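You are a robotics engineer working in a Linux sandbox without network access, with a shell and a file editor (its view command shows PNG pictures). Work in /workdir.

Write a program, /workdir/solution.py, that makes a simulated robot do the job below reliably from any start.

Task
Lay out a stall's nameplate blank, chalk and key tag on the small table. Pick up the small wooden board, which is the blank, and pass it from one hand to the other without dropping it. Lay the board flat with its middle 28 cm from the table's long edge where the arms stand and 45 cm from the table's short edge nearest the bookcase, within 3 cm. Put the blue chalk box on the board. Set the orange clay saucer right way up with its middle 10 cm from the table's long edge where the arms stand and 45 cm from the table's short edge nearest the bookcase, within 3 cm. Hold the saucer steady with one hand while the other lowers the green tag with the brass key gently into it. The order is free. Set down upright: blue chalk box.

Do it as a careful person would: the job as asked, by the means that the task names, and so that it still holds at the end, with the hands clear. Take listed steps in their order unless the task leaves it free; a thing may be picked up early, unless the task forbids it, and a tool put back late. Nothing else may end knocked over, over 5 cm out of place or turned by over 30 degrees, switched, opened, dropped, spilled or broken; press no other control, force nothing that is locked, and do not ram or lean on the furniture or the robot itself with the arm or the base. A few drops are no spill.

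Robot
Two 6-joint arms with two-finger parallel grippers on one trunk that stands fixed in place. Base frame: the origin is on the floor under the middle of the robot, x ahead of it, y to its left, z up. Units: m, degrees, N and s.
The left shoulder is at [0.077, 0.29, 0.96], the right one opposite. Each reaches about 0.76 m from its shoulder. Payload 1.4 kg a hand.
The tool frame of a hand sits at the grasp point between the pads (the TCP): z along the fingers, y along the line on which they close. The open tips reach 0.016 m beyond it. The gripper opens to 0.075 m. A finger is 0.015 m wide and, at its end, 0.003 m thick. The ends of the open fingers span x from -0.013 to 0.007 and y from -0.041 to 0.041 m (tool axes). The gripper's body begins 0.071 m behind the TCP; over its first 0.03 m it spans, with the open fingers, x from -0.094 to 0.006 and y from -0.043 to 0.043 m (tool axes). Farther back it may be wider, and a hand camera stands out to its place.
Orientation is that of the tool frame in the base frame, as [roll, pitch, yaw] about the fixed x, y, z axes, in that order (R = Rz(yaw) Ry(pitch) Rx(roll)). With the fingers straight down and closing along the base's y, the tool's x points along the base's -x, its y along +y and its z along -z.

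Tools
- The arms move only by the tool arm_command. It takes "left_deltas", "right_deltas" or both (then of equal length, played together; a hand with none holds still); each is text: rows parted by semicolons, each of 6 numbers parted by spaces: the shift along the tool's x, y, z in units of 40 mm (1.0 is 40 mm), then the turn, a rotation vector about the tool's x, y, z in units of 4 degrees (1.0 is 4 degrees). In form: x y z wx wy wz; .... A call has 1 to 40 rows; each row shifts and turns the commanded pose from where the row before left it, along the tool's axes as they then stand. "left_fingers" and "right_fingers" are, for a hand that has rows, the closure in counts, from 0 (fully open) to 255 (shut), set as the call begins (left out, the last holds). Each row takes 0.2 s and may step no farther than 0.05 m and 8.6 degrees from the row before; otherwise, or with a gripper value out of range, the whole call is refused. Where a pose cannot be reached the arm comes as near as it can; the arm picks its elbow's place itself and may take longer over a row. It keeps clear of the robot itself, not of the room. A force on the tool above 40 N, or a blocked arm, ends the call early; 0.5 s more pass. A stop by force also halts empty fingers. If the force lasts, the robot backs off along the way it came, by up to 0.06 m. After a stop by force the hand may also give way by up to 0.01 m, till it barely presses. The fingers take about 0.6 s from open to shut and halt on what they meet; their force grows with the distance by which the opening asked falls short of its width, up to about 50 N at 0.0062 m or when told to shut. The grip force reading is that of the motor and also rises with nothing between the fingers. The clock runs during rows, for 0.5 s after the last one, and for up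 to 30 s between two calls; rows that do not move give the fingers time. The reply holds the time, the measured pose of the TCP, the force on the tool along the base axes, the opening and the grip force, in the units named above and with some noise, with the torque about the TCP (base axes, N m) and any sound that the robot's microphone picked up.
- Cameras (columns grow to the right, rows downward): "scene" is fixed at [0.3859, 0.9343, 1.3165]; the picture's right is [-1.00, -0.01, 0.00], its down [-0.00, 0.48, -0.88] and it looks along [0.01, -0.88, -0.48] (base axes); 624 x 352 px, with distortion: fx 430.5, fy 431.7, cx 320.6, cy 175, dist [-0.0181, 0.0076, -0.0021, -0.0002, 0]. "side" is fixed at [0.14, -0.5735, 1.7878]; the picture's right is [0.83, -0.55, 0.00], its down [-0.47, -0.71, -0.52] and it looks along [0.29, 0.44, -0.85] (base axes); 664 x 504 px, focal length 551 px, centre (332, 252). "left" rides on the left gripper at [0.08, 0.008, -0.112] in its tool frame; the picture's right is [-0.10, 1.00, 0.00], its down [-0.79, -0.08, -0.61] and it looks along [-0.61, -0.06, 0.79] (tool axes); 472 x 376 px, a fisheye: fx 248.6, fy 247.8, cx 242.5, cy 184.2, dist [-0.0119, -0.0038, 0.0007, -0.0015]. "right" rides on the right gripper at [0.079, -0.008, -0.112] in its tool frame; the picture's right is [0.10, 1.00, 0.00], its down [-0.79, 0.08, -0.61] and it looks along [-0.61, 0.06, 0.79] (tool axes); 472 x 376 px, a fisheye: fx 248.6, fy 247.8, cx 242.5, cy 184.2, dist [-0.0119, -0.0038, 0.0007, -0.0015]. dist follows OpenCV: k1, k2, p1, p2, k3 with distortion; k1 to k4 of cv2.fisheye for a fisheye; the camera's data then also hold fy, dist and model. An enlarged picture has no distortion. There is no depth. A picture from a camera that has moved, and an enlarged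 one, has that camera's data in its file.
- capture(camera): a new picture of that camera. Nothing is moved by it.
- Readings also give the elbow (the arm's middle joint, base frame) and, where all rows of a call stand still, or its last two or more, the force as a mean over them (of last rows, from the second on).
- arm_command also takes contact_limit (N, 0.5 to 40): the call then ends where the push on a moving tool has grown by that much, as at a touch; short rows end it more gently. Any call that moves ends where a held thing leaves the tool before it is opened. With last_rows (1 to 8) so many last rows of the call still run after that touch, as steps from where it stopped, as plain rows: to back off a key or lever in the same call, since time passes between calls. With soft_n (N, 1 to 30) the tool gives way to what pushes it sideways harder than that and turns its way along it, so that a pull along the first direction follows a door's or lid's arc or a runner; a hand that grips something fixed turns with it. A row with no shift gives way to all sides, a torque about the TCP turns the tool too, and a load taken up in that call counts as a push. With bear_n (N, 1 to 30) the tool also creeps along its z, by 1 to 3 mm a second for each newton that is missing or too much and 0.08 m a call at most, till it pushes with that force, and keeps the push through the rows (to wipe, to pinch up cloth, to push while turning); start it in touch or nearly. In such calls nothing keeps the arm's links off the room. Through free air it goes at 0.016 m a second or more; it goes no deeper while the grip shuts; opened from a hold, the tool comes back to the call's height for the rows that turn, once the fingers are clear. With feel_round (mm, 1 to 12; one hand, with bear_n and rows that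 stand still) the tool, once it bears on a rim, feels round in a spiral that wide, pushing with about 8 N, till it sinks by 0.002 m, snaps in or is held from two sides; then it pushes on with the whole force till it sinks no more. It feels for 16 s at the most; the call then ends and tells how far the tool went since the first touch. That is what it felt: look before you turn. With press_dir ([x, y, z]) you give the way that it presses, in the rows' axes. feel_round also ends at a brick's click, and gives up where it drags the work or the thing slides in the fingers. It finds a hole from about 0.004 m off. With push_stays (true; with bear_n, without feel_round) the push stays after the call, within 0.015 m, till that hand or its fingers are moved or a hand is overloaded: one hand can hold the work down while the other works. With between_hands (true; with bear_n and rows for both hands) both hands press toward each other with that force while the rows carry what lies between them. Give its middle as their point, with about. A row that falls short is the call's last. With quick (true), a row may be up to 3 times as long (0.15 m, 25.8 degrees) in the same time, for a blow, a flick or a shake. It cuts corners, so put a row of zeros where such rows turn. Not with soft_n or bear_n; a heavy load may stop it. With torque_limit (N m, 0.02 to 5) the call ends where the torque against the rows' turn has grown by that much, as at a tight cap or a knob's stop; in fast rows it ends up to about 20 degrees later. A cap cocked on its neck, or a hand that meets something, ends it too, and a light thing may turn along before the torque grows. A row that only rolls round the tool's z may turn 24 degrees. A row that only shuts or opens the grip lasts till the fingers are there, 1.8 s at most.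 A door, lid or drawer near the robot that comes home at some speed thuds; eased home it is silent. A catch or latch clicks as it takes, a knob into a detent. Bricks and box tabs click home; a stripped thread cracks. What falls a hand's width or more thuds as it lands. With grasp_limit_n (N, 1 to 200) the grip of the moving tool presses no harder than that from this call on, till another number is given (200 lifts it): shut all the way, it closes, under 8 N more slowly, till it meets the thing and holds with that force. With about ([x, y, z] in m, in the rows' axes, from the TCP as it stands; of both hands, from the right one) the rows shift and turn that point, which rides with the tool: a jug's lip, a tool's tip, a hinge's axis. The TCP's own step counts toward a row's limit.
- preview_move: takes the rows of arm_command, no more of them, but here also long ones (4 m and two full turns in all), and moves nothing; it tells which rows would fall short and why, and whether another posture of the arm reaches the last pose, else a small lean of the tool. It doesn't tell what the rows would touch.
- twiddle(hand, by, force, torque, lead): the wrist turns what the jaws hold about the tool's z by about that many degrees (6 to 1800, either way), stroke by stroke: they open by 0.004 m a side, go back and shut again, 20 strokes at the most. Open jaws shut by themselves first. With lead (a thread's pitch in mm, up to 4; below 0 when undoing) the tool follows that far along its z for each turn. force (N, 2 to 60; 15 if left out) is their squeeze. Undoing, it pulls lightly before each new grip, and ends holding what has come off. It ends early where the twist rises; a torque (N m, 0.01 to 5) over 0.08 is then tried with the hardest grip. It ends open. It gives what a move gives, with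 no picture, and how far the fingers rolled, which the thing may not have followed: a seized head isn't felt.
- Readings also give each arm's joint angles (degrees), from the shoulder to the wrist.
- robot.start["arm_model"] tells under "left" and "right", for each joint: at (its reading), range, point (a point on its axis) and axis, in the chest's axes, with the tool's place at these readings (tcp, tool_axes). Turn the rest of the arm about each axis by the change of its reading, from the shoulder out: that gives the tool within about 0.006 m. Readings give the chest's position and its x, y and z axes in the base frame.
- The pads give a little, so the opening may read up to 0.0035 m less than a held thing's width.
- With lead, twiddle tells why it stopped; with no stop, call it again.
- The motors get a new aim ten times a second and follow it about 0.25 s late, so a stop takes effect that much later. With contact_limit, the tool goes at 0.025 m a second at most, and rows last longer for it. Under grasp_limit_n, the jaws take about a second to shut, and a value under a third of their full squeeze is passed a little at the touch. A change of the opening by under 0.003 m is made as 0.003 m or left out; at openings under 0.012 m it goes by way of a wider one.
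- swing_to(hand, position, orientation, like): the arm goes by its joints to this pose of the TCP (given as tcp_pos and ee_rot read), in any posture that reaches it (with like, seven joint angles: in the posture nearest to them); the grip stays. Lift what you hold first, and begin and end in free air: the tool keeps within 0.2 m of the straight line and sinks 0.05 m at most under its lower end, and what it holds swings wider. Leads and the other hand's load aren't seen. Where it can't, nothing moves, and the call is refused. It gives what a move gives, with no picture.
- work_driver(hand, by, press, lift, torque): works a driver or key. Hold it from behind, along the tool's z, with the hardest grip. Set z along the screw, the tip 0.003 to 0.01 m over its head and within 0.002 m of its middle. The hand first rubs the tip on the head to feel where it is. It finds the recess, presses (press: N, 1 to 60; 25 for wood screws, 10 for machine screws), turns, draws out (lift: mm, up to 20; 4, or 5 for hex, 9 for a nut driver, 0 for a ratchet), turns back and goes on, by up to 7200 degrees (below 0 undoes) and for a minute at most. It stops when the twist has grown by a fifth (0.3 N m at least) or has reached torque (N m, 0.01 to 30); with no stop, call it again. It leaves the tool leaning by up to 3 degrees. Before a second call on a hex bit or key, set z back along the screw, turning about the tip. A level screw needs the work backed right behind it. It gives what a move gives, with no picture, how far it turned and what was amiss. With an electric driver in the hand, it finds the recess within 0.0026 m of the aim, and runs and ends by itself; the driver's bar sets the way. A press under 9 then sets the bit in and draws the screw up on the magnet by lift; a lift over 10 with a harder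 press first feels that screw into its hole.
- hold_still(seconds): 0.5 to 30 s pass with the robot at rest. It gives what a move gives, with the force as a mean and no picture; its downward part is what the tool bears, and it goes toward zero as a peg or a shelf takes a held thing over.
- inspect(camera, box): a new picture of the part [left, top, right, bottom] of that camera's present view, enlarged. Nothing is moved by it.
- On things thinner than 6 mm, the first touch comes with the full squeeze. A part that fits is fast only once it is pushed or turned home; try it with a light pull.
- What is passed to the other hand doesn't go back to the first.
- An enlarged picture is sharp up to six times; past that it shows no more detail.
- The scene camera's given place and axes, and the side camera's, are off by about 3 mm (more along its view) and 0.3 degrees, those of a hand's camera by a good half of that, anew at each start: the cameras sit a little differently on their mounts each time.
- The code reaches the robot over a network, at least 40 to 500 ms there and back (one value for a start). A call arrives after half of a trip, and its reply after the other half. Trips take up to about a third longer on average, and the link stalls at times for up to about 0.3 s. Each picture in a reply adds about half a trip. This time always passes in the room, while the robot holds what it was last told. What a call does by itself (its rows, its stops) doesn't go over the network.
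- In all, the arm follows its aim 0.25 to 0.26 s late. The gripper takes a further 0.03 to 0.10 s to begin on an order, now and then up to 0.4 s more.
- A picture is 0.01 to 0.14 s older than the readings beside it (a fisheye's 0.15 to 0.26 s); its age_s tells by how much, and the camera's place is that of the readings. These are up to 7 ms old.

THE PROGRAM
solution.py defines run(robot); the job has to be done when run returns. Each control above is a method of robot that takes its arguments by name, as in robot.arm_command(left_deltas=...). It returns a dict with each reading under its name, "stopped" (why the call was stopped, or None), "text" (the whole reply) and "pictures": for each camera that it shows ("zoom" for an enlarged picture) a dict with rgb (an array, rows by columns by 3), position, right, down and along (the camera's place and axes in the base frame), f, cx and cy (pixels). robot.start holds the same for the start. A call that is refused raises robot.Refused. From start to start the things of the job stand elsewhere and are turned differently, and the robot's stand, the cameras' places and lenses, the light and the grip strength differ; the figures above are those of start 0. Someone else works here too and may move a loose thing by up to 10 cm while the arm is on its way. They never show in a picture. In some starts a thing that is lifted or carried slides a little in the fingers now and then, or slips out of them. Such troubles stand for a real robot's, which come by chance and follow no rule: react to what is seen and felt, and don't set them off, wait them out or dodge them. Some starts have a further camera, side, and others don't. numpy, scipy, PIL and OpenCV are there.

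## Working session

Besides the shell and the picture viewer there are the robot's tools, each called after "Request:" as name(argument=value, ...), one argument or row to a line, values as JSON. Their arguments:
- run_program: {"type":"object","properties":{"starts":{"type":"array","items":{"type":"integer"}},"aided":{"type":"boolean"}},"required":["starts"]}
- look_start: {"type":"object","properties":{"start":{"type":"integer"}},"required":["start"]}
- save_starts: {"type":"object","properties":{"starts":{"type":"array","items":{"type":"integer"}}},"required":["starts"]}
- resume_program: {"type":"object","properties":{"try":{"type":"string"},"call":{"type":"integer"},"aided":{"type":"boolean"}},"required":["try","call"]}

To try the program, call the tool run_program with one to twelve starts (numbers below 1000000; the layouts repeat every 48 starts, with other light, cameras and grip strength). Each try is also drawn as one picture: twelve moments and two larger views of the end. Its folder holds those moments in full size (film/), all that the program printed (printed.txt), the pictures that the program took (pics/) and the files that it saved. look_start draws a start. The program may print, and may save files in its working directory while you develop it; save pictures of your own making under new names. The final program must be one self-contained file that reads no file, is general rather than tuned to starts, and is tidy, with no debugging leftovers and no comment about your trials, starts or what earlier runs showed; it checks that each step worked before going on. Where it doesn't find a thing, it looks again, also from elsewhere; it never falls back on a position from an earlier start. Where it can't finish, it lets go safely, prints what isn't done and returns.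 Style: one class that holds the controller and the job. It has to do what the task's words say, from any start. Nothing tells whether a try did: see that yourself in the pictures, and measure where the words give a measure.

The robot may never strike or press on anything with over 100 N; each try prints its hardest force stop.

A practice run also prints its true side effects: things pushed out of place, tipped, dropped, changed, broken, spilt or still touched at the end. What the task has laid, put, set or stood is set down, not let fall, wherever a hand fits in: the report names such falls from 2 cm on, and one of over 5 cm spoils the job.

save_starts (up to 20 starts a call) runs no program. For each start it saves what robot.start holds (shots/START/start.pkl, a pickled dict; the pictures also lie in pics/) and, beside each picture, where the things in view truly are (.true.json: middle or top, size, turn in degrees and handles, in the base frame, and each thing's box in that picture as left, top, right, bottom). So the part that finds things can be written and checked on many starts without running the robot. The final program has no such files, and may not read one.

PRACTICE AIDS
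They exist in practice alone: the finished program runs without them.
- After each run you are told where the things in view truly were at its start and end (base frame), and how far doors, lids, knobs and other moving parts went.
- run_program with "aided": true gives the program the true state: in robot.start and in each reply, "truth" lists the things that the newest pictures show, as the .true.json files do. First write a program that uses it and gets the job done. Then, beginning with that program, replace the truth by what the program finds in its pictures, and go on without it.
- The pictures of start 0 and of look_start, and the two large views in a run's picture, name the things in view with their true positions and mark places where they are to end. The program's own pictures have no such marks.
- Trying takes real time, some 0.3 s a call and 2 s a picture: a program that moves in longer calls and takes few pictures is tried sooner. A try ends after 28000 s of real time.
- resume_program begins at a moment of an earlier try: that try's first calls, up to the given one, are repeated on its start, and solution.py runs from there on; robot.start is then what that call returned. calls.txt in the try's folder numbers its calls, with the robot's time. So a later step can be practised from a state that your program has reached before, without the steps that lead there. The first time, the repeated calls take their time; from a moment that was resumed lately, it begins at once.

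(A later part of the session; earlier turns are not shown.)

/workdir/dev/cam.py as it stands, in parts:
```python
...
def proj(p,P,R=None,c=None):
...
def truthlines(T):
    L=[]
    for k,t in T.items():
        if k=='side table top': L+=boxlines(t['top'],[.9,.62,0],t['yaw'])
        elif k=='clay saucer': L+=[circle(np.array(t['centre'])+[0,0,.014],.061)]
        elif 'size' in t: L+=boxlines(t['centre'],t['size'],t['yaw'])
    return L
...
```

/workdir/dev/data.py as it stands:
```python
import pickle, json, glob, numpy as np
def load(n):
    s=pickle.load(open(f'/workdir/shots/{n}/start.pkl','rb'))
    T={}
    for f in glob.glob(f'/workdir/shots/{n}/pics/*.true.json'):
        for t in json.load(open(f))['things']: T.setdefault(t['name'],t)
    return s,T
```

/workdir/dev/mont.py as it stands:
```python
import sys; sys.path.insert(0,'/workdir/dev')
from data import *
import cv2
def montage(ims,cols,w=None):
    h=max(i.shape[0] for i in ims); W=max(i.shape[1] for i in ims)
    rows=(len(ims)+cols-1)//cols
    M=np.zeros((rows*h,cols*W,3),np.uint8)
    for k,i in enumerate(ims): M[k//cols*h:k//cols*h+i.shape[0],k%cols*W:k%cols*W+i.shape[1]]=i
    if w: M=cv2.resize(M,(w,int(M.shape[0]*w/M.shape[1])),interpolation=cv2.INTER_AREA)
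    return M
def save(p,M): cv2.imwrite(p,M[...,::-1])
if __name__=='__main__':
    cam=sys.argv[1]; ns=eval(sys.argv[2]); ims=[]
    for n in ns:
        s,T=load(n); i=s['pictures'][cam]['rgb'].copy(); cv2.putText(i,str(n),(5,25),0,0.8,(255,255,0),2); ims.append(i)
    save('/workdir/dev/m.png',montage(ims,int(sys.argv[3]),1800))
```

View /workdir/dev/m.png

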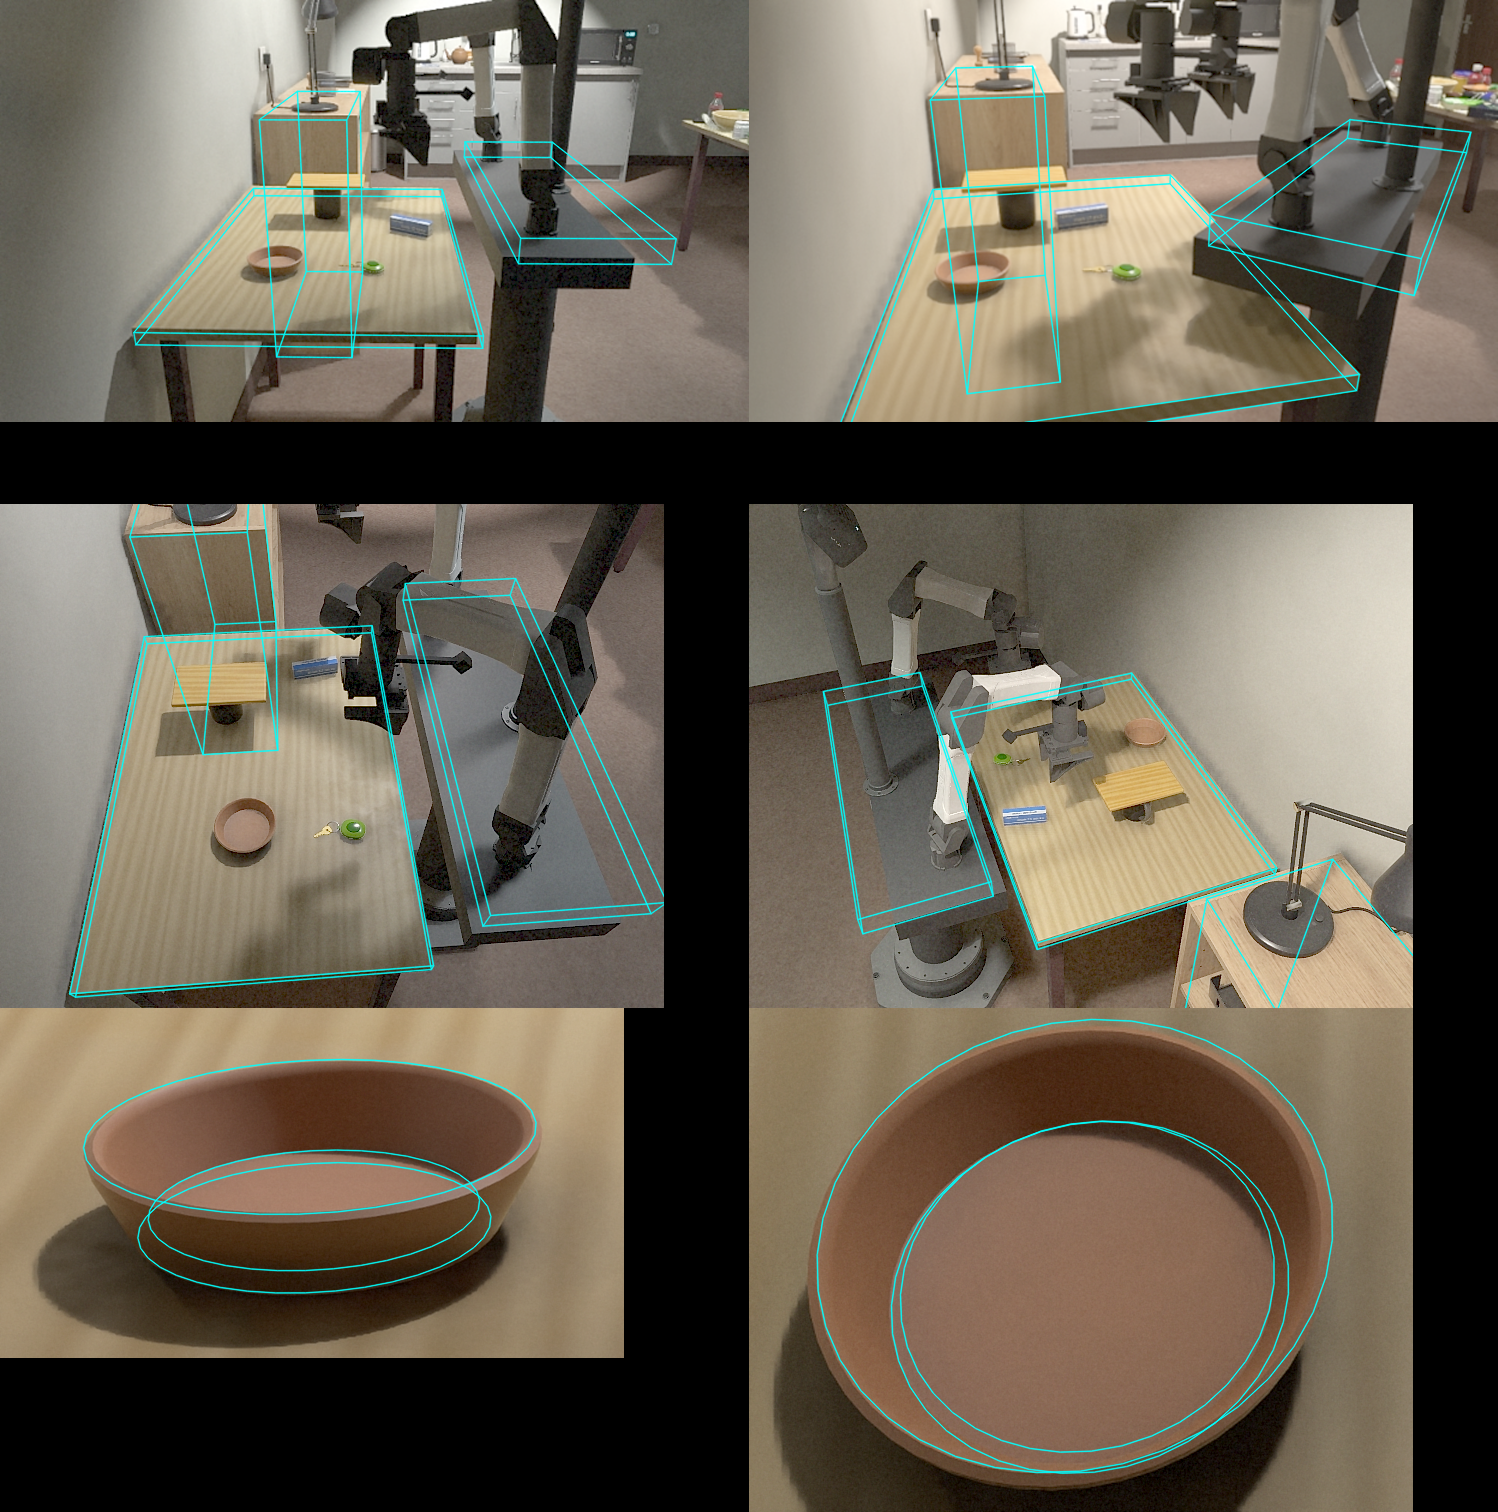

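```bash
mkdir -p /workdir/src; cd /workdir; cat > src/a_geom.py <<'E'
"""Lay out a nameplate blank, a chalk box, a saucer and a key tag with two arms."""
import itertools

import cv2
import numpy as np
from scipy import ndimage
from scipy.spatial.transform import Rotation

DEG = np.pi / 180
HANDS = ("left", "right")
OTHER = {"left": "right", "right": "left"}

# The arms: link sizes (m) and joint ranges (yaw, shoulder, elbow, wrist pitch, wrist yaw, roll).
ARM_BASE = {"left": np.array([0.06, 0.3, 0.96]), "right": np.array([0.06, -0.3, 0.96])}
SHOULDER, UPPER_ARM, FOREARM, WRIST = 0.02, 0.264, np.hypot(0.245, 0.06), 0.074
FOREARM_KINK = np.arctan2(0.06, 0.245)
WRIST_IN_TOOL = np.array([-0.044, 0.0, -0.1663])
TOOL_AT_ZERO = np.array([[0.0, 0, 1], [0, 1, 0], [-1, 0, 0]])
JOINT_LOW = np.array([-120, -60, 17, -88, -88, -118]) * DEG
JOINT_HIGH = np.array([120, 118, 170, 88, 88, 118]) * DEG
OPEN = 0.075

# The furniture and the things: sizes (m).
TABLE_Z = 0.74
TABLE = np.array([0.62, 0.90, 0.02])
BOARD = np.array([0.205, 0.122, 0.011])
CHALK = np.array([0.112, 0.026, 0.036])
TAG = np.array([0.051, 0.042, 0.014])
SAUCER_RIM, SAUCER_FOOT, SAUCER_HEIGHT, SAUCER_FLOOR = 0.061, 0.049, 0.028, 0.005
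MUG_RADIUS, MUG_HEIGHT = 0.039, 0.095


def turn(axis, angle):
    """Homogeneous rotation(s) about the coordinate axis 0, 1 or 2."""
    angle = np.asarray(angle, float)
    pose = np.tile(np.eye(4), angle.shape + (1, 1))
    i, j = (axis + 1) % 3, (axis + 2) % 3
    pose[..., i, i] = pose[..., j, j] = np.cos(angle)
    pose[..., j, i], pose[..., i, j] = np.sin(angle), -np.sin(angle)
    return pose


def shift(x=0.0, y=0.0, z=0.0):
    """Homogeneous translation(s)."""
    offset = np.stack(np.broadcast_arrays(x, y, z), -1)
    pose = np.tile(np.eye(4), offset.shape[:-1] + (1, 1))
    pose[..., :3, 3] = offset
    return pose


def frame(axes, origin=(0, 0, 0)):
    pose = np.eye(4)
    pose[:3, :3], pose[:3, 3] = axes, origin
    return pose


def inverse(pose):
    return np.linalg.inv(pose)


def apply(pose, points):
    """Carry points (n, 3) by one or many poses."""
    return points @ np.swapaxes(pose[..., :3, :3], -1, -2) + pose[..., None, :3, 3]


def nudged(pose, step):
    """The pose shifted by step[:3] and turned about its own origin by step[3:], in base axes."""
    return frame(cv2.Rodrigues(np.asarray(step[3:], float))[0] @ pose[:3, :3], pose[:3, 3] + step[:3])


def between(start, end):
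    """The step that nudges start into end."""
    spin = Rotation.from_matrix(end[:3, :3] @ start[:3, :3].T).as_rotvec()
    return np.r_[end[:3, 3] - start[:3, 3], spin]


def heading(pose):
    return np.arctan2(pose[..., 1, 0], pose[..., 0, 0])


def norm(vectors):
    return np.sqrt(np.sum(np.square(vectors), axis=-1))


def grid(*values):
    """All combinations of the values, as one flat array for each argument."""
    return [part.ravel() for part in np.meshgrid(*values, indexing="ij")]


def arm_frames(hand, joints):
    """Frames of the upper arm, the forearm, the wrist link and the tool."""
    yaw, shoulder, elbow, pitch, swing, roll = np.moveaxis(joints, -1, 0)
    upper = shift(*ARM_BASE[hand]) @ turn(2, yaw) @ shift(x=SHOULDER) @ turn(1, shoulder)
    fore = upper @ shift(z=UPPER_ARM) @ turn(1, elbow - FOREARM_KINK)
    wrist = fore @ shift(z=FOREARM) @ turn(1, pitch + FOREARM_KINK - np.pi / 2)
    tool = wrist @ shift(x=WRIST) @ turn(2, swing) @ turn(0, roll) @ (frame(TOOL_AT_ZERO) @ shift(*-WRIST_IN_TOOL))
    return upper, fore, wrist, tool


def arm_joints(hand, tool):
    """Joint angles for tool pose(s); beyond reach the elbow angle falls below its range."""
    centre = tool[..., :3, 3] + tool[..., :3, :3] @ WRIST_IN_TOOL - ARM_BASE[hand]
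    yaw = np.arctan2(centre[..., 1], centre[..., 0])
    axes = (turn(2, -yaw) @ tool)[..., :3, :3] @ TOOL_AT_ZERO.T
    slope = np.arctan2(-axes[..., 2, 0], axes[..., 0, 0])
    out = norm(centre[..., :2]) - SHOULDER - WRIST * np.cos(slope)
    up = centre[..., 2] + WRIST * np.sin(slope)
    cosine = (out ** 2 + up ** 2 - UPPER_ARM ** 2 - FOREARM ** 2) / (2 * UPPER_ARM * FOREARM)
    bend = np.arccos(np.clip(cosine, -1, 1)) - np.maximum(cosine - 1, 0)
    shoulder = np.arctan2(out, up) - np.arctan2(FOREARM * np.sin(bend), UPPER_ARM + FOREARM * np.cos(bend))
    elbow = bend + FOREARM_KINK
    return np.stack([yaw, shoulder, elbow, slope - shoulder - elbow + np.pi / 2,
                     np.arcsin(np.clip(axes[..., 1, 0], -1, 1)), np.arctan2(-axes[..., 1, 2], axes[..., 1, 1])], -1)


def joint_slack(joints):
    """Degrees left to the nearest joint limit."""
    return np.minimum(joints - JOINT_LOW, JOINT_HIGH - joints).min(-1) / DEG


def hand_balls(opening):
    """The gripper and its camera as balls (x, y, z, radius) in the tool frame; the fingers come first."""
    finger = [(0.002, 0.012, 0.003), (-0.009, 0.012, 0.003), (0.002, 0.001, 0.004), (-0.018, 0.001, 0.004),
              (0.001, -0.014, 0.005), (-0.015, -0.014, 0.005), (-0.032, -0.015, 0.005), (-0.001, -0.033, 0.008),
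              (-0.024, -0.033, 0.008), (-0.046, -0.035, 0.008), (-0.005, -0.058, 0.013), (-0.03, -0.058, 0.013),
              (-0.057, -0.058, 0.013), (-0.083, -0.064, 0.013)]
    balls = [(x, side * (opening / 2 + r - 0.001), z, r) for x, z, r in finger for side in (-1, 1)]
    balls += [(x, y, -0.084, 0.018) for x in (-0.009, -0.044, -0.079) for y in (-0.026, 0, 0.026)]
    balls += [(-0.044, 0, -0.11, 0.032), (-0.044, 0, -0.14, 0.032), (0.015, 0, -0.12, 0.01),
              (0.04, 0, -0.12, 0.01), (0.063, 0, -0.12, 0.012), (0.088, 0, -0.119, 0.025)]
    return np.array(balls)


def link_balls():
    """Balls of the upper arm, the forearm and the wrist link, each in its own frame."""
    upper = [(0, 0, z, 0.042) for z in np.linspace(0.07, UPPER_ARM, 5)]
    fore = [(-0.058 * (1 - z / FOREARM), 0, z, 0.038) for z in np.linspace(0.01, FOREARM, 6)]
    wrist = [(0.04, 0, 0, 0.033), (WRIST, 0, 0, 0.036), (0.065, 0, 0.06, 0.044)]
    return np.array(upper), np.array(fore), np.array(wrist)


def solid_distance(points, solid):
    """Signed distance from points to a box (three half sizes) or an upright cylinder (radius, half height)."""
    pose, half = solid
    local = (points - pose[:3, 3]) @ pose[:3, :3]
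    if len(half) == 2:
        local = np.stack([norm(local[..., :2]), local[..., 2]], -1)
    over = np.abs(local) - half
    return norm(np.maximum(over, 0)) + np.minimum(over.max(-1), 0)

E
cat > dev/collect.py <<'E'

import pickle
def balls(hand,q):
    F=arm_frames(hand,q); B=link_balls()+(hand_balls(.075),)
    return np.concatenate([apply(f,b[:,:3]) for f,b in zip(F,B)],-2),np.concatenate([b[:,3] for b in B])
def run(robot):
    r=robot.start; T={t['name']:t for t in r['truth']}
    def P(t): return shift(*t.get('centre',t.get('top')))@turn(2,t['yaw']*DEG)
    tb=P(T['side table top'])@turn(2,-np.pi/2)
    sol=[(tb,np.array([.6,.8,.001])),(tb@shift(.82),np.array([.5,2,2])),(shift(.04,0,.845),np.array([.125,.45,.03])),(tb@shift(.15,-1,0),np.array([.2,.42,1]))]+[(P(t),np.array(t['size'])/2) for t in T.values() if 'centre' in t and 'size' in t]
    def pose(r,h): return frame(Rotation.from_euler('xyz',r[h+'_ee_rot'],degrees=True).as_matrix(),r[h+'_tcp_pos'])
    q={h:arm_joints(h,pose(r,h)) for h in HANDS}; home=dict(q)
    rng=np.random.default_rng(int(r['left_tcp_pos'][0]*1e4)); log=[]
    def clear(h,Q):
        c,rad=balls(h,Q); o,ro=balls(OTHER[h],q[OTHER[h]])
        return min(min((solid_distance(c,s)-rad).min() for s in sol),(norm(c[:,:,None]-o)-rad[:,None]-ro).min()-.02)
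    def go(h,g):
        n=int(np.abs(g-q[h]).max()/DEG/5)+4
        while 1:
            s=np.linspace(0,1,n); s=s*s*(3-2*s); F=arm_frames(h,q[h]+s[:,None]*(g-q[h]))[3]; D=inverse(F[:-1])@F[1:]
            rows=np.c_[D[:,:3,3]/.04,Rotation.from_matrix(D[:,:3,:3]).as_rotvec()/DEG/4]
            if norm(rows[:,:3]).max()<1.2 and norm(rows[:,3:]).max()<2.1: break
            n+=2
        for i in range(0,len(rows),40): r=robot.arm_command(**{h+'_deltas':';'.join(' '.join('%.5f'%x for x in w) for w in rows[i:i+40])})
        r2=robot.hold_still(seconds=.5)
        log.append(dict(h=h,q0=q[h],q=g,r=r,r2=r2,pic=robot.capture(camera=h))); q[h]=g
        if r['stopped'] or 'short' in r['text']: print(r['text'])
    for h in HANDS:
        k=0
        while k<14:
            p=apply(tb,np.array([[rng.uniform(-.28,.15),rng.uniform(-.3,.3),rng.uniform(.06,.25)]]))[0]
            if k%3==2: t=shift(*p)@turn(2,rng.uniform(-2,2))@frame(TOOL_AT_ZERO)@turn(2,rng.choice([-1,1])*np.pi/2)
            else: t=shift(*p)@turn(2,rng.uniform(-3.14,3.14))@turn(0,rng.normal(0,.3))@turn(1,np.pi+rng.normal(0,.3))
            g=arm_joints(h,t); s=np.linspace(0,1,25)[:,None]
            if joint_slack(g)<6 or clear(h,q[h]+s*(g-q[h]))<.035 or clear(h,home[h]+s*(g-home[h]))<.03: continue
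            go(h,g); k+=1
        go(h,home[h])
    pickle.dump((robot.start,log),open('log.pkl','wb'))
E
cat src/a_geom.py dev/collect.py > solution.py
```

```text
(no output)
```

Request:
run_program(
  starts=[3,14,27],
  aided=true,
)

```text
start 3: the simulator could not run this start; take another

start 14: the program ran to its end; ended at 214 s after 90 calls; force stops 0; side effects: none; picture: runs/007_start14/film.png
truly, at the start (base frame, m): small wooden board middle [0.61, -0.11, 0.84], turned -180.0 degrees; side table top top [0.57, 0.05, 0.74], turned 90.0 degrees; blue chalk box middle [0.336, 0.007, 0.758], turned -126.0 degrees; clay saucer middle [0.71, 0.242, 0.754], turned -103.0 degrees; green key fob middle [0.442, 0.173, 0.748], turned 164.0 degrees; brass key middle [0.497, 0.172, 0.742], turned to 1.1 degrees (shut -125.0, open 45.0)
truly, at the end (base frame, m): small wooden board middle [0.61, -0.11, 0.84], turned -180.0 degrees; side table top top [0.57, 0.05, 0.74], turned 90.0 degrees; blue chalk box middle [0.336, 0.007, 0.758], turned -126.0 degrees; clay saucer middle [0.71, 0.242, 0.754], turned -103.0 degrees; green key fob middle [0.442, 0.173, 0.748], turned 164.0 degrees; brass key middle [0.497, 0.172, 0.742], turned to 1.1 degrees (shut -125.0, open 45.0)
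truly, parts that move: brass key turns from -125 (shut) to 45 (open) degrees: 1.1 at the start, 1.1 to 1.1 on the way, 1.1 at the end; key ring turns from -100 (shut) to 100 (open) degrees: 1.9 at the start, 1.9 to 1.9 on the way, 1.9 at the end

start 27: the simulator could not run this start; take another
```

```bash
cd /workdir; ls runs; cat runs/007_start14/printed.txt | head; python3 -c "
import sys; sys.path.insert(0,'dev')
from data import *
from solution import *
np.set_printoptions(precision=2,suppress=True,linewidth=200)
for n in (3,14,27):
    s,T=load(n); t=T['side table top']; tb=shift(*t['top'])@turn(2,(t['yaw']-90)*DEG)
    for h in HANDS:
        q=arm_joints(h,frame(Rotation.from_euler('xyz',s[h+'_ee_rot'],degrees=True).as_matrix(),s[h+'_tcp_pos'])); c,r=balls(h,q)
        print(n,h,q/DEG,s[h+'_joint angles'],[round((solid_distance(c,x)-r).min(),3) for x in [(shift(.04,0,.845),np.array([.125,.45,.03])),(tb@shift(.15,-1,0),np.array([.2,.42,1]))]])
S,L=pickle.load(open('runs/007_start14/log.pkl','rb'))
for l in L:
    h=l['h']; P=lambda r: frame(Rotation.from_euler('xyz',r[h+'_ee_rot'],degrees=True).as_matrix(),r[h+'_tcp_pos'])
    print(h[0],((l['q']-l['q0'])/DEG).round().astype(int),(arm_joints(h,P(l['r2']))-l['q'])/DEG,between(arm_frames(h,l['q'])[3],P(l['r2']))[:3]*1000,round(norm(between(P(l['r']),P(l['r2']))[:3])*1000,1))
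"
```

```text
004_start9
005_start0
006_start7
007_start14
007_start27
007_start3
3 left [-41.92  13.23  81.22  85.98  -0.12 -41.71] [41.9, 13.3, 0.0, 81.2, 86.0, 89.8, 41.7] [np.float64(0.111), np.float64(0.637)]
3 right [-35.84   4.79 100.61  74.2   -0.57 -35.84] [-35.9, 4.8, 0.0, 100.6, 74.2, 90.6, -35.9] [np.float64(0.113), np.float64(0.129)]
14 left [-15.68  12.44  91.31  76.14   0.34 -15.68] [15.7, 12.5, 0.0, 91.3, 76.1, 90.4, 15.7] [np.float64(0.111), np.float64(0.686)]
14 right [-25.45   5.87  92.19  81.65  -0.63 -25.15] [-25.5, 5.8, 0.0, 92.2, 81.7, 90.7, -25.1] [np.float64(0.113), np.float64(0.112)]
27 left [-26.36   7.73  97.03  75.82   0.05 -26.35] [26.3, 7.7, 0.0, 97.0, 75.9, 90.0, 26.4] [np.float64(0.112), np.float64(0.685)]
27 right [-29.54   5.78  88.3   85.44  -0.65 -29.54] [-29.6, 5.8, 0.0, 88.3, 85.4, 90.6, -29.5] [np.float64(0.113), np.float64(0.139)]
l [  0  30 -11  -6   2 -62] [-0.16 -0.56  0.26  0.46 -0.11  0.33] [-2.72 -0.63  3.33] 0.1
l [ -3   3 -13  -9   8  11] [ 0.16 -0.12 -0.56  0.59 -0.27 -0.18] [0.73 0.22 3.46] 0.4
l [   6   -7   52 -129  -54  157] [-0.14  0.38 -0.15  0.6   0.26 -0.22] [ 0.49 -0.85 -5.09] 0.6
l [-31 -28 -26 138  50 -46] [ 0.15  0.54  0.52 -0.13 -0.39  0.26] [-1.19  0.94 -5.22] 0.2
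l [  0  16   7 -32   4 -76] [ 0.02 -0.52 -0.33  0.46 -0.27  0.3 ] [ 0.35 -0.94  4.63] 0.2
l [  24   31    6 -113   44  122] [-0.12 -0.79 -0.13  0.75 -0.34 -0.46] [ 2.2  -2.34  5.1 ] 0.2
l [ -4 -54   2 133 -53 -71] [ 0.03  0.52 -0.2  -0.49  0.38  0.38] [ 3.3   0.18 -1.44] 0.0
l [-31  60 -69  14 -14 -39] [ 0.25 -0.93  0.5  -0.24  0.53  0.33] [3.74 1.34 4.9 ] 0.1
l [ -27  -16   62 -132   79  111] [ 0.24  0.5  -0.13  1.33 -0.66 -0.96] [ 1.95 -1.28 -6.64] 0.0
l [  69  -69   30  110  -54 -159] [-0.16  0.4  -0.23 -0.6   0.38  0.24] [ 3.26 -0.22  0.37] 0.1
l [  5  37   2 -44   3 147] [-0.17  0.04 -0.24  0.28 -0.04 -0.45] [ 0.29 -1.28  0.19] 0.1
l [   9   58  -78  -46  -62 -168] [-0.11 -0.42 -0.34  1.06  0.23  0.61] [ 1.31 -0.87  3.64] 0.1
l [  4 -38  32  57  36  32] [ 0.09  0.99 -0.28 -0.68 -0.62 -0.06] [ 2.11 -0.7  -5.05] 0.4
l [-47 -10  16  23  34  78] [ 0.36  0.68 -0.5  -0.09 -0.58 -0.08] [ 1.67 -0.6  -2.93] 0.0
l [ 27 -14 -14  36 -22 -36] [ 0.13  0.7   0.22 -0.14  0.2   0.33] [ 0.2  1.5 -4.2] 0.4
r [ 52  24 -25 -14 -10  98] [-0.36 -0.42  0.52  0.1   0.47 -0.46] [-1.8  -2.63  0.35] 0.4
r [ 18  14 -10  10 -12   1] [-0.15 -1.22  1.33 -0.87  0.47 -0.36] [-0.95 -0.69  3.07] 0.2
r [ -22   14   20 -122    0   16] [ 0.12 -0.65 -0.36  0.57  0.02 -0.27] [0.03 1.69 7.97] 0.2
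r [ 15 -55  57  48  11 -10] [-0.41  0.27 -0.46  0.12  0.07 -0.08] [ 3.15 -0.9   0.75] 0.1
r [   7   30  -43   51    0 -111] [-0.26 -0.37  0.24 -0.24 -0.14  0.49] [ 1.12 -1.37  1.36] 0.2
r [ -23   25   -6 -108   78  122] [ 0.15 -0.69  0.11  1.34 -0.43 -0.9 ] [0.22 1.39 2.65] 0.1
r [  21  -33   -1  109  -82 -176] [-0.28  0.61  0.55 -0.61  0.24  0.15] [ 0.59 -1.45 -7.11] 0.6
r [-20  -9   0  21  26  22] [ 0.17  0.62  0.11 -0.38 -0.27 -0.11] [ 1.31  0.7  -3.93] 0.2
r [  11   17   37 -141  -67  154] [-0.19 -0.21 -0.44  0.3   0.23 -0.29] [ 1.91 -0.28  3.4 ] 0.2
r [ -30  -19  -30  123   79 -177] [ 0.09  0.8  -0.03 -0.16 -0.49  0.35] [ 0.79 -0.74 -5.25] 0.2
r [ 14 -14  36 -20  -7 123] [-0.32  0.72 -0.52  0.32  0.2  -0.8 ] [ 1.35 -1.11 -0.95] 0.0
r [  16   76  -88  -64  -14 -126] [-0.3  -0.62 -0.16  0.68  0.37  0.4 ] [ 1.58 -2.39  6.24] 0.3
r [-10 -59  57  82  -8  86] [-0.06  0.95 -0.31 -0.44  0.25 -0.38] [ 2.64  1.22 -4.14] 0.2
r [-14   7 -11 -12  -5  63] [-0.04 -0.45  0.75  0.    0.12 -0.42] [-3.41 -0.74 -1.01] 0.2
r [-36 -18   8  36  11 -85] [ 0.41  0.95 -0.43 -0.54 -0.54  0.61] [ 4.5 -1.3 -2.6] 0.1
```

```bash
cd /workdir; ls -la --time-style=full-iso runs/007_start3 runs/007_start27 runs/007_start14 | cut -c1-120; ls runs/007_start3/* runs/007_start27/* | tail -30; cat > dev/mock0.py <<'E'
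import sys,time,signal; sys.path.insert(0,'dev'); sys.path.insert(0,'.')
from data import *
import solution, os, traceback
os.chdir('/tmp')
class M:
    def __init__(s,n):
        s.start,T=load(n); s.start['truth']=list(T.values()); s.n=0
    def __getattr__(s,k):
        def f(**a): s.n+=1; return dict(stopped=None,text='')
        return f
def boom(*a): raise TimeoutError
signal.signal(signal.SIGALRM,boom)
for n in (3,14,27):
    m=M(n); t=time.time(); signal.alarm(40)
    try: solution.run(m); print(n,'ended',m.n,time.time()-t)
    except TimeoutError: print(n,'hung after',m.n,'calls'); print(traceback.format_exc()[-900:])
E
timeout 200 python3 dev/mock0.py
```

```text
runs/007_start14:
total 19736
drwxr-xr-x 4 agent agent     4096 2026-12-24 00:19:53.032870789 +0000 .
drwxr-xr-x 8 agent agent     4096 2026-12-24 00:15:26.392858042 +0000 ..
-rw-r--r-- 1 agent agent     1866 1970-01-01 00:00:00.000000000 +0000 calls.txt
drwxr-xr-x 2 agent agent     4096 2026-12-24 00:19:52.504870764 +0000 film
-rw-r--r-- 1 agent agent  1238791 1970-01-01 00:00:00.000000000 +0000 film.png
-rw-r--r-- 1 agent agent 18934418 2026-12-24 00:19:38.900870113 +0000 log.pkl
drwxr-xr-x 2 agent agent     4096 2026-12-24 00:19:38.867188774 +0000 pics
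-rw-r--r-- 1 agent agent        0 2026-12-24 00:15:22.042606096 +0000 printed.txt
-rw-r--r-- 1 agent agent     8828 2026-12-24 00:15:21.537018793 +0000 solution.py

runs/007_start27:
total 28
drwxr-xr-x 4 agent agent 4096 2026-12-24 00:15:26.945476932 +0000 .
drwxr-xr-x 8 agent agent 4096 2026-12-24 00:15:26.392858042 +0000 ..
drwxr-xr-x 2 agent agent 4096 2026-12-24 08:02:10.298498958 +0000 .link
drwxr-xr-x 2 agent agent 4096 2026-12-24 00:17:48.656280638 +0000 pics
-rw-r--r-- 1 agent agent    0 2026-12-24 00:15:26.912391813 +0000 printed.txt
-rw-r--r-- 1 agent agent 8828 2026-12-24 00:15:26.396178664 +0000 solution.py

runs/007_start3:
total 28
drwxr-xr-x 4 agent agent 4096 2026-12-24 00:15:22.280857845 +0000 .
drwxr-xr-x 8 agent agent 4096 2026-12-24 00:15:26.392858042 +0000 ..
drwxr-xr-x 2 agent agent 4096 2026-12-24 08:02:05.638498735 +0000 .link
drwxr-xr-x 2 agent agent 4096 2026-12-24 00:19:02.314347156 +0000 pics
-rw-r--r-- 1 agent agent    0 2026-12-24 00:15:22.240857843 +0000 printed.txt
-rw-r--r-- 1 agent agent 8828 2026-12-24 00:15:21.741235827 +0000 solution.py
048_left.json
048_left.png
052_left.json
052_left.png
056_left.json
056_left.png
059_left.json
059_left.png
063_right.json
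063_right.png
067_right.json
067_right.png
071_right.json
071_right.png
075_right.json
075_right.png
078_right.json
078_right.png
082_right.json
082_right.png
086_right.json
086_right.png
090_right.json
090_right.png
093_right.json
093_right.png
097_right.json
097_right.png
100_right.json
100_right.png
3 hung after 79 calls
                     ~~~~^^^^^^^^^^^^^^^
  File "/workdir/solution.py", line 82, in norm
    return np.sqrt(np.sum(np.square(vectors), axis=-1))
                   ~~~~~~^^^^^^^^^^^^^^^^^^^^^^^^^^^^^
    return _wrapreduction(
        a, np.add, 'sum', axis, dtype, out,
        keepdims=keepdims, initial=initial, where=where
    )
    return ufunc.reduce(obj, axis, dtype, out, **passkwargs)
           ~~~~~~~~~~~~^^^^^^^^^^^^^^^^^^^^^^^^^^^^^^^^^^^^^
  File "/workdir/dev/mock0.py", line 11, in boom
    def boom(*a): raise TimeoutError
                  ^^^^^^^^^^^^^^^^^^
TimeoutError

14 ended 90 1.5349831581115723
27 hung after 51 calls
q[h]))<.035 or clear(h,home[h]+s*(g-home[h]))<.03: continue
                           ~~~~~^^^^^^^^^^^^^^^^^^^
  File "/workdir/solution.py", line 166, in clear
    return min(min((solid_distance(c,s)-rad).min() for s in sol),(norm(c[:,:,None]-o)-rad[:,None]-ro).min()-.02)
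               ~~~^^^^^^^^^^^^^^^^^^^^^^^^^^^^^^^^^^^^^^^^^^^^^^
  File "/workdir/solution.py", line 166, in <genexpr>
    return min(min((solid_distance(c,s)-rad).min() for s in sol),(norm(c[:,:,None]-o)-rad[:,None]-ro).min()-.02)
                   ~~~~~~~~~~~~~~~~~~~~~~~~~~~~~^^
    def _amin(a, axis=None, out=None, keepdims=False,
    
  File "/workdir/dev/mock0.py", line 11, in boom
    def boom(*a): raise TimeoutError
                  ^^^^^^^^^^^^^^^^^^
TimeoutError
```

```bash
cd /workdir; rm -rf runs/007_start3/.link runs/007_start27/.link 2>/dev/null; cat > dev/col.py <<'E'
import sys; sys.path.insert(0,'/workdir/dev')
from mont import *; from cam import *
np.set_printoptions(precision=2,suppress=True,linewidth=200)
def hull(p,P):
    m=np.zeros(p['rgb'].shape[:2],np.uint8); cv2.fillConvexPoly(m,cv2.convexHull((proj(p,P)-.5).round().astype(np.int32)),1); return m
cols={'side table top':(200,200,120),'small wooden board':(255,160,0),'blue chalk box':(60,120,255),'clay saucer':(255,60,60),'green key fob':(0,255,0),'out':(150,150,150)}
ims=[];refs=[]
for cam in('scene','side'):
  A={k:[] for k in cols}
  for n in range(60):
    s,T=load(n); p=s['pictures'][cam]; l=np.log(cv2.GaussianBlur(p['rgb'].astype(np.float32),(0,0),.8)+4); F=np.dstack([l[...,0]-l[...,1],l[...,1]-l[...,2],l[...,1]])
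    M={k:hull(p,np.vstack(truthlines({k:T[k]}))) for k in cols if k!='out'}
    K=np.ones((5,5),np.uint8)
    M['out']=cv2.dilate(M['side table top'],K,iterations=10)-cv2.dilate(M['side table top'],K,iterations=4)
    t=(cv2.erode(M['side table top'],K)>0)&(cv2.dilate(sum(M[k] for k in list(cols)[1:]),K,iterations=2)==0)
    ref=np.median(F[t],0); refs.append(ref)
    for k in cols:
        v=F[t if k=='side table top' else cv2.erode(M[k],K)>0]-ref; A[k].append(v[np.random.permutation(len(v))[:300]])
  for ax in((0,1),(2,1),(2,0)):
    im=np.zeros((500,600,3),np.uint8); sc=np.array([400,200,150]); of=np.array([300,300,450])
    for g in np.arange(-3,3,.2): 
        x=int(g*sc[ax[0]]+of[ax[0]]+.5); y=int(250-g*sc[ax[1]]+.5); c=(120,)*3 if abs(g)<.01 else (45,)*3
        cv2.line(im,(x,0),(x,500),c); cv2.line(im,(0,y),(600,y),c)
    for k in ['out']+list(cols)[:-1][::-1]:
        v=np.vstack(A[k]); im[np.clip(250-v[:,ax[1]]*sc[ax[1]],0,499).astype(int),np.clip(v[:,ax[0]]*sc[ax[0]]+of[ax[0]],0,599).astype(int)]=cols[k]
    ims.append(im)
print(np.percentile(refs,[0,10,50,90,100],axis=0))
save('dev/m.png',montage(ims,3))
E
timeout 300 python3 dev/col.py
```

```text
[[0.02 0.27 4.34]
 [0.14 0.35 4.44]
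 [0.18 0.42 4.59]
 [0.22 0.48 4.74]
 [0.32 0.57 4.95]]
```

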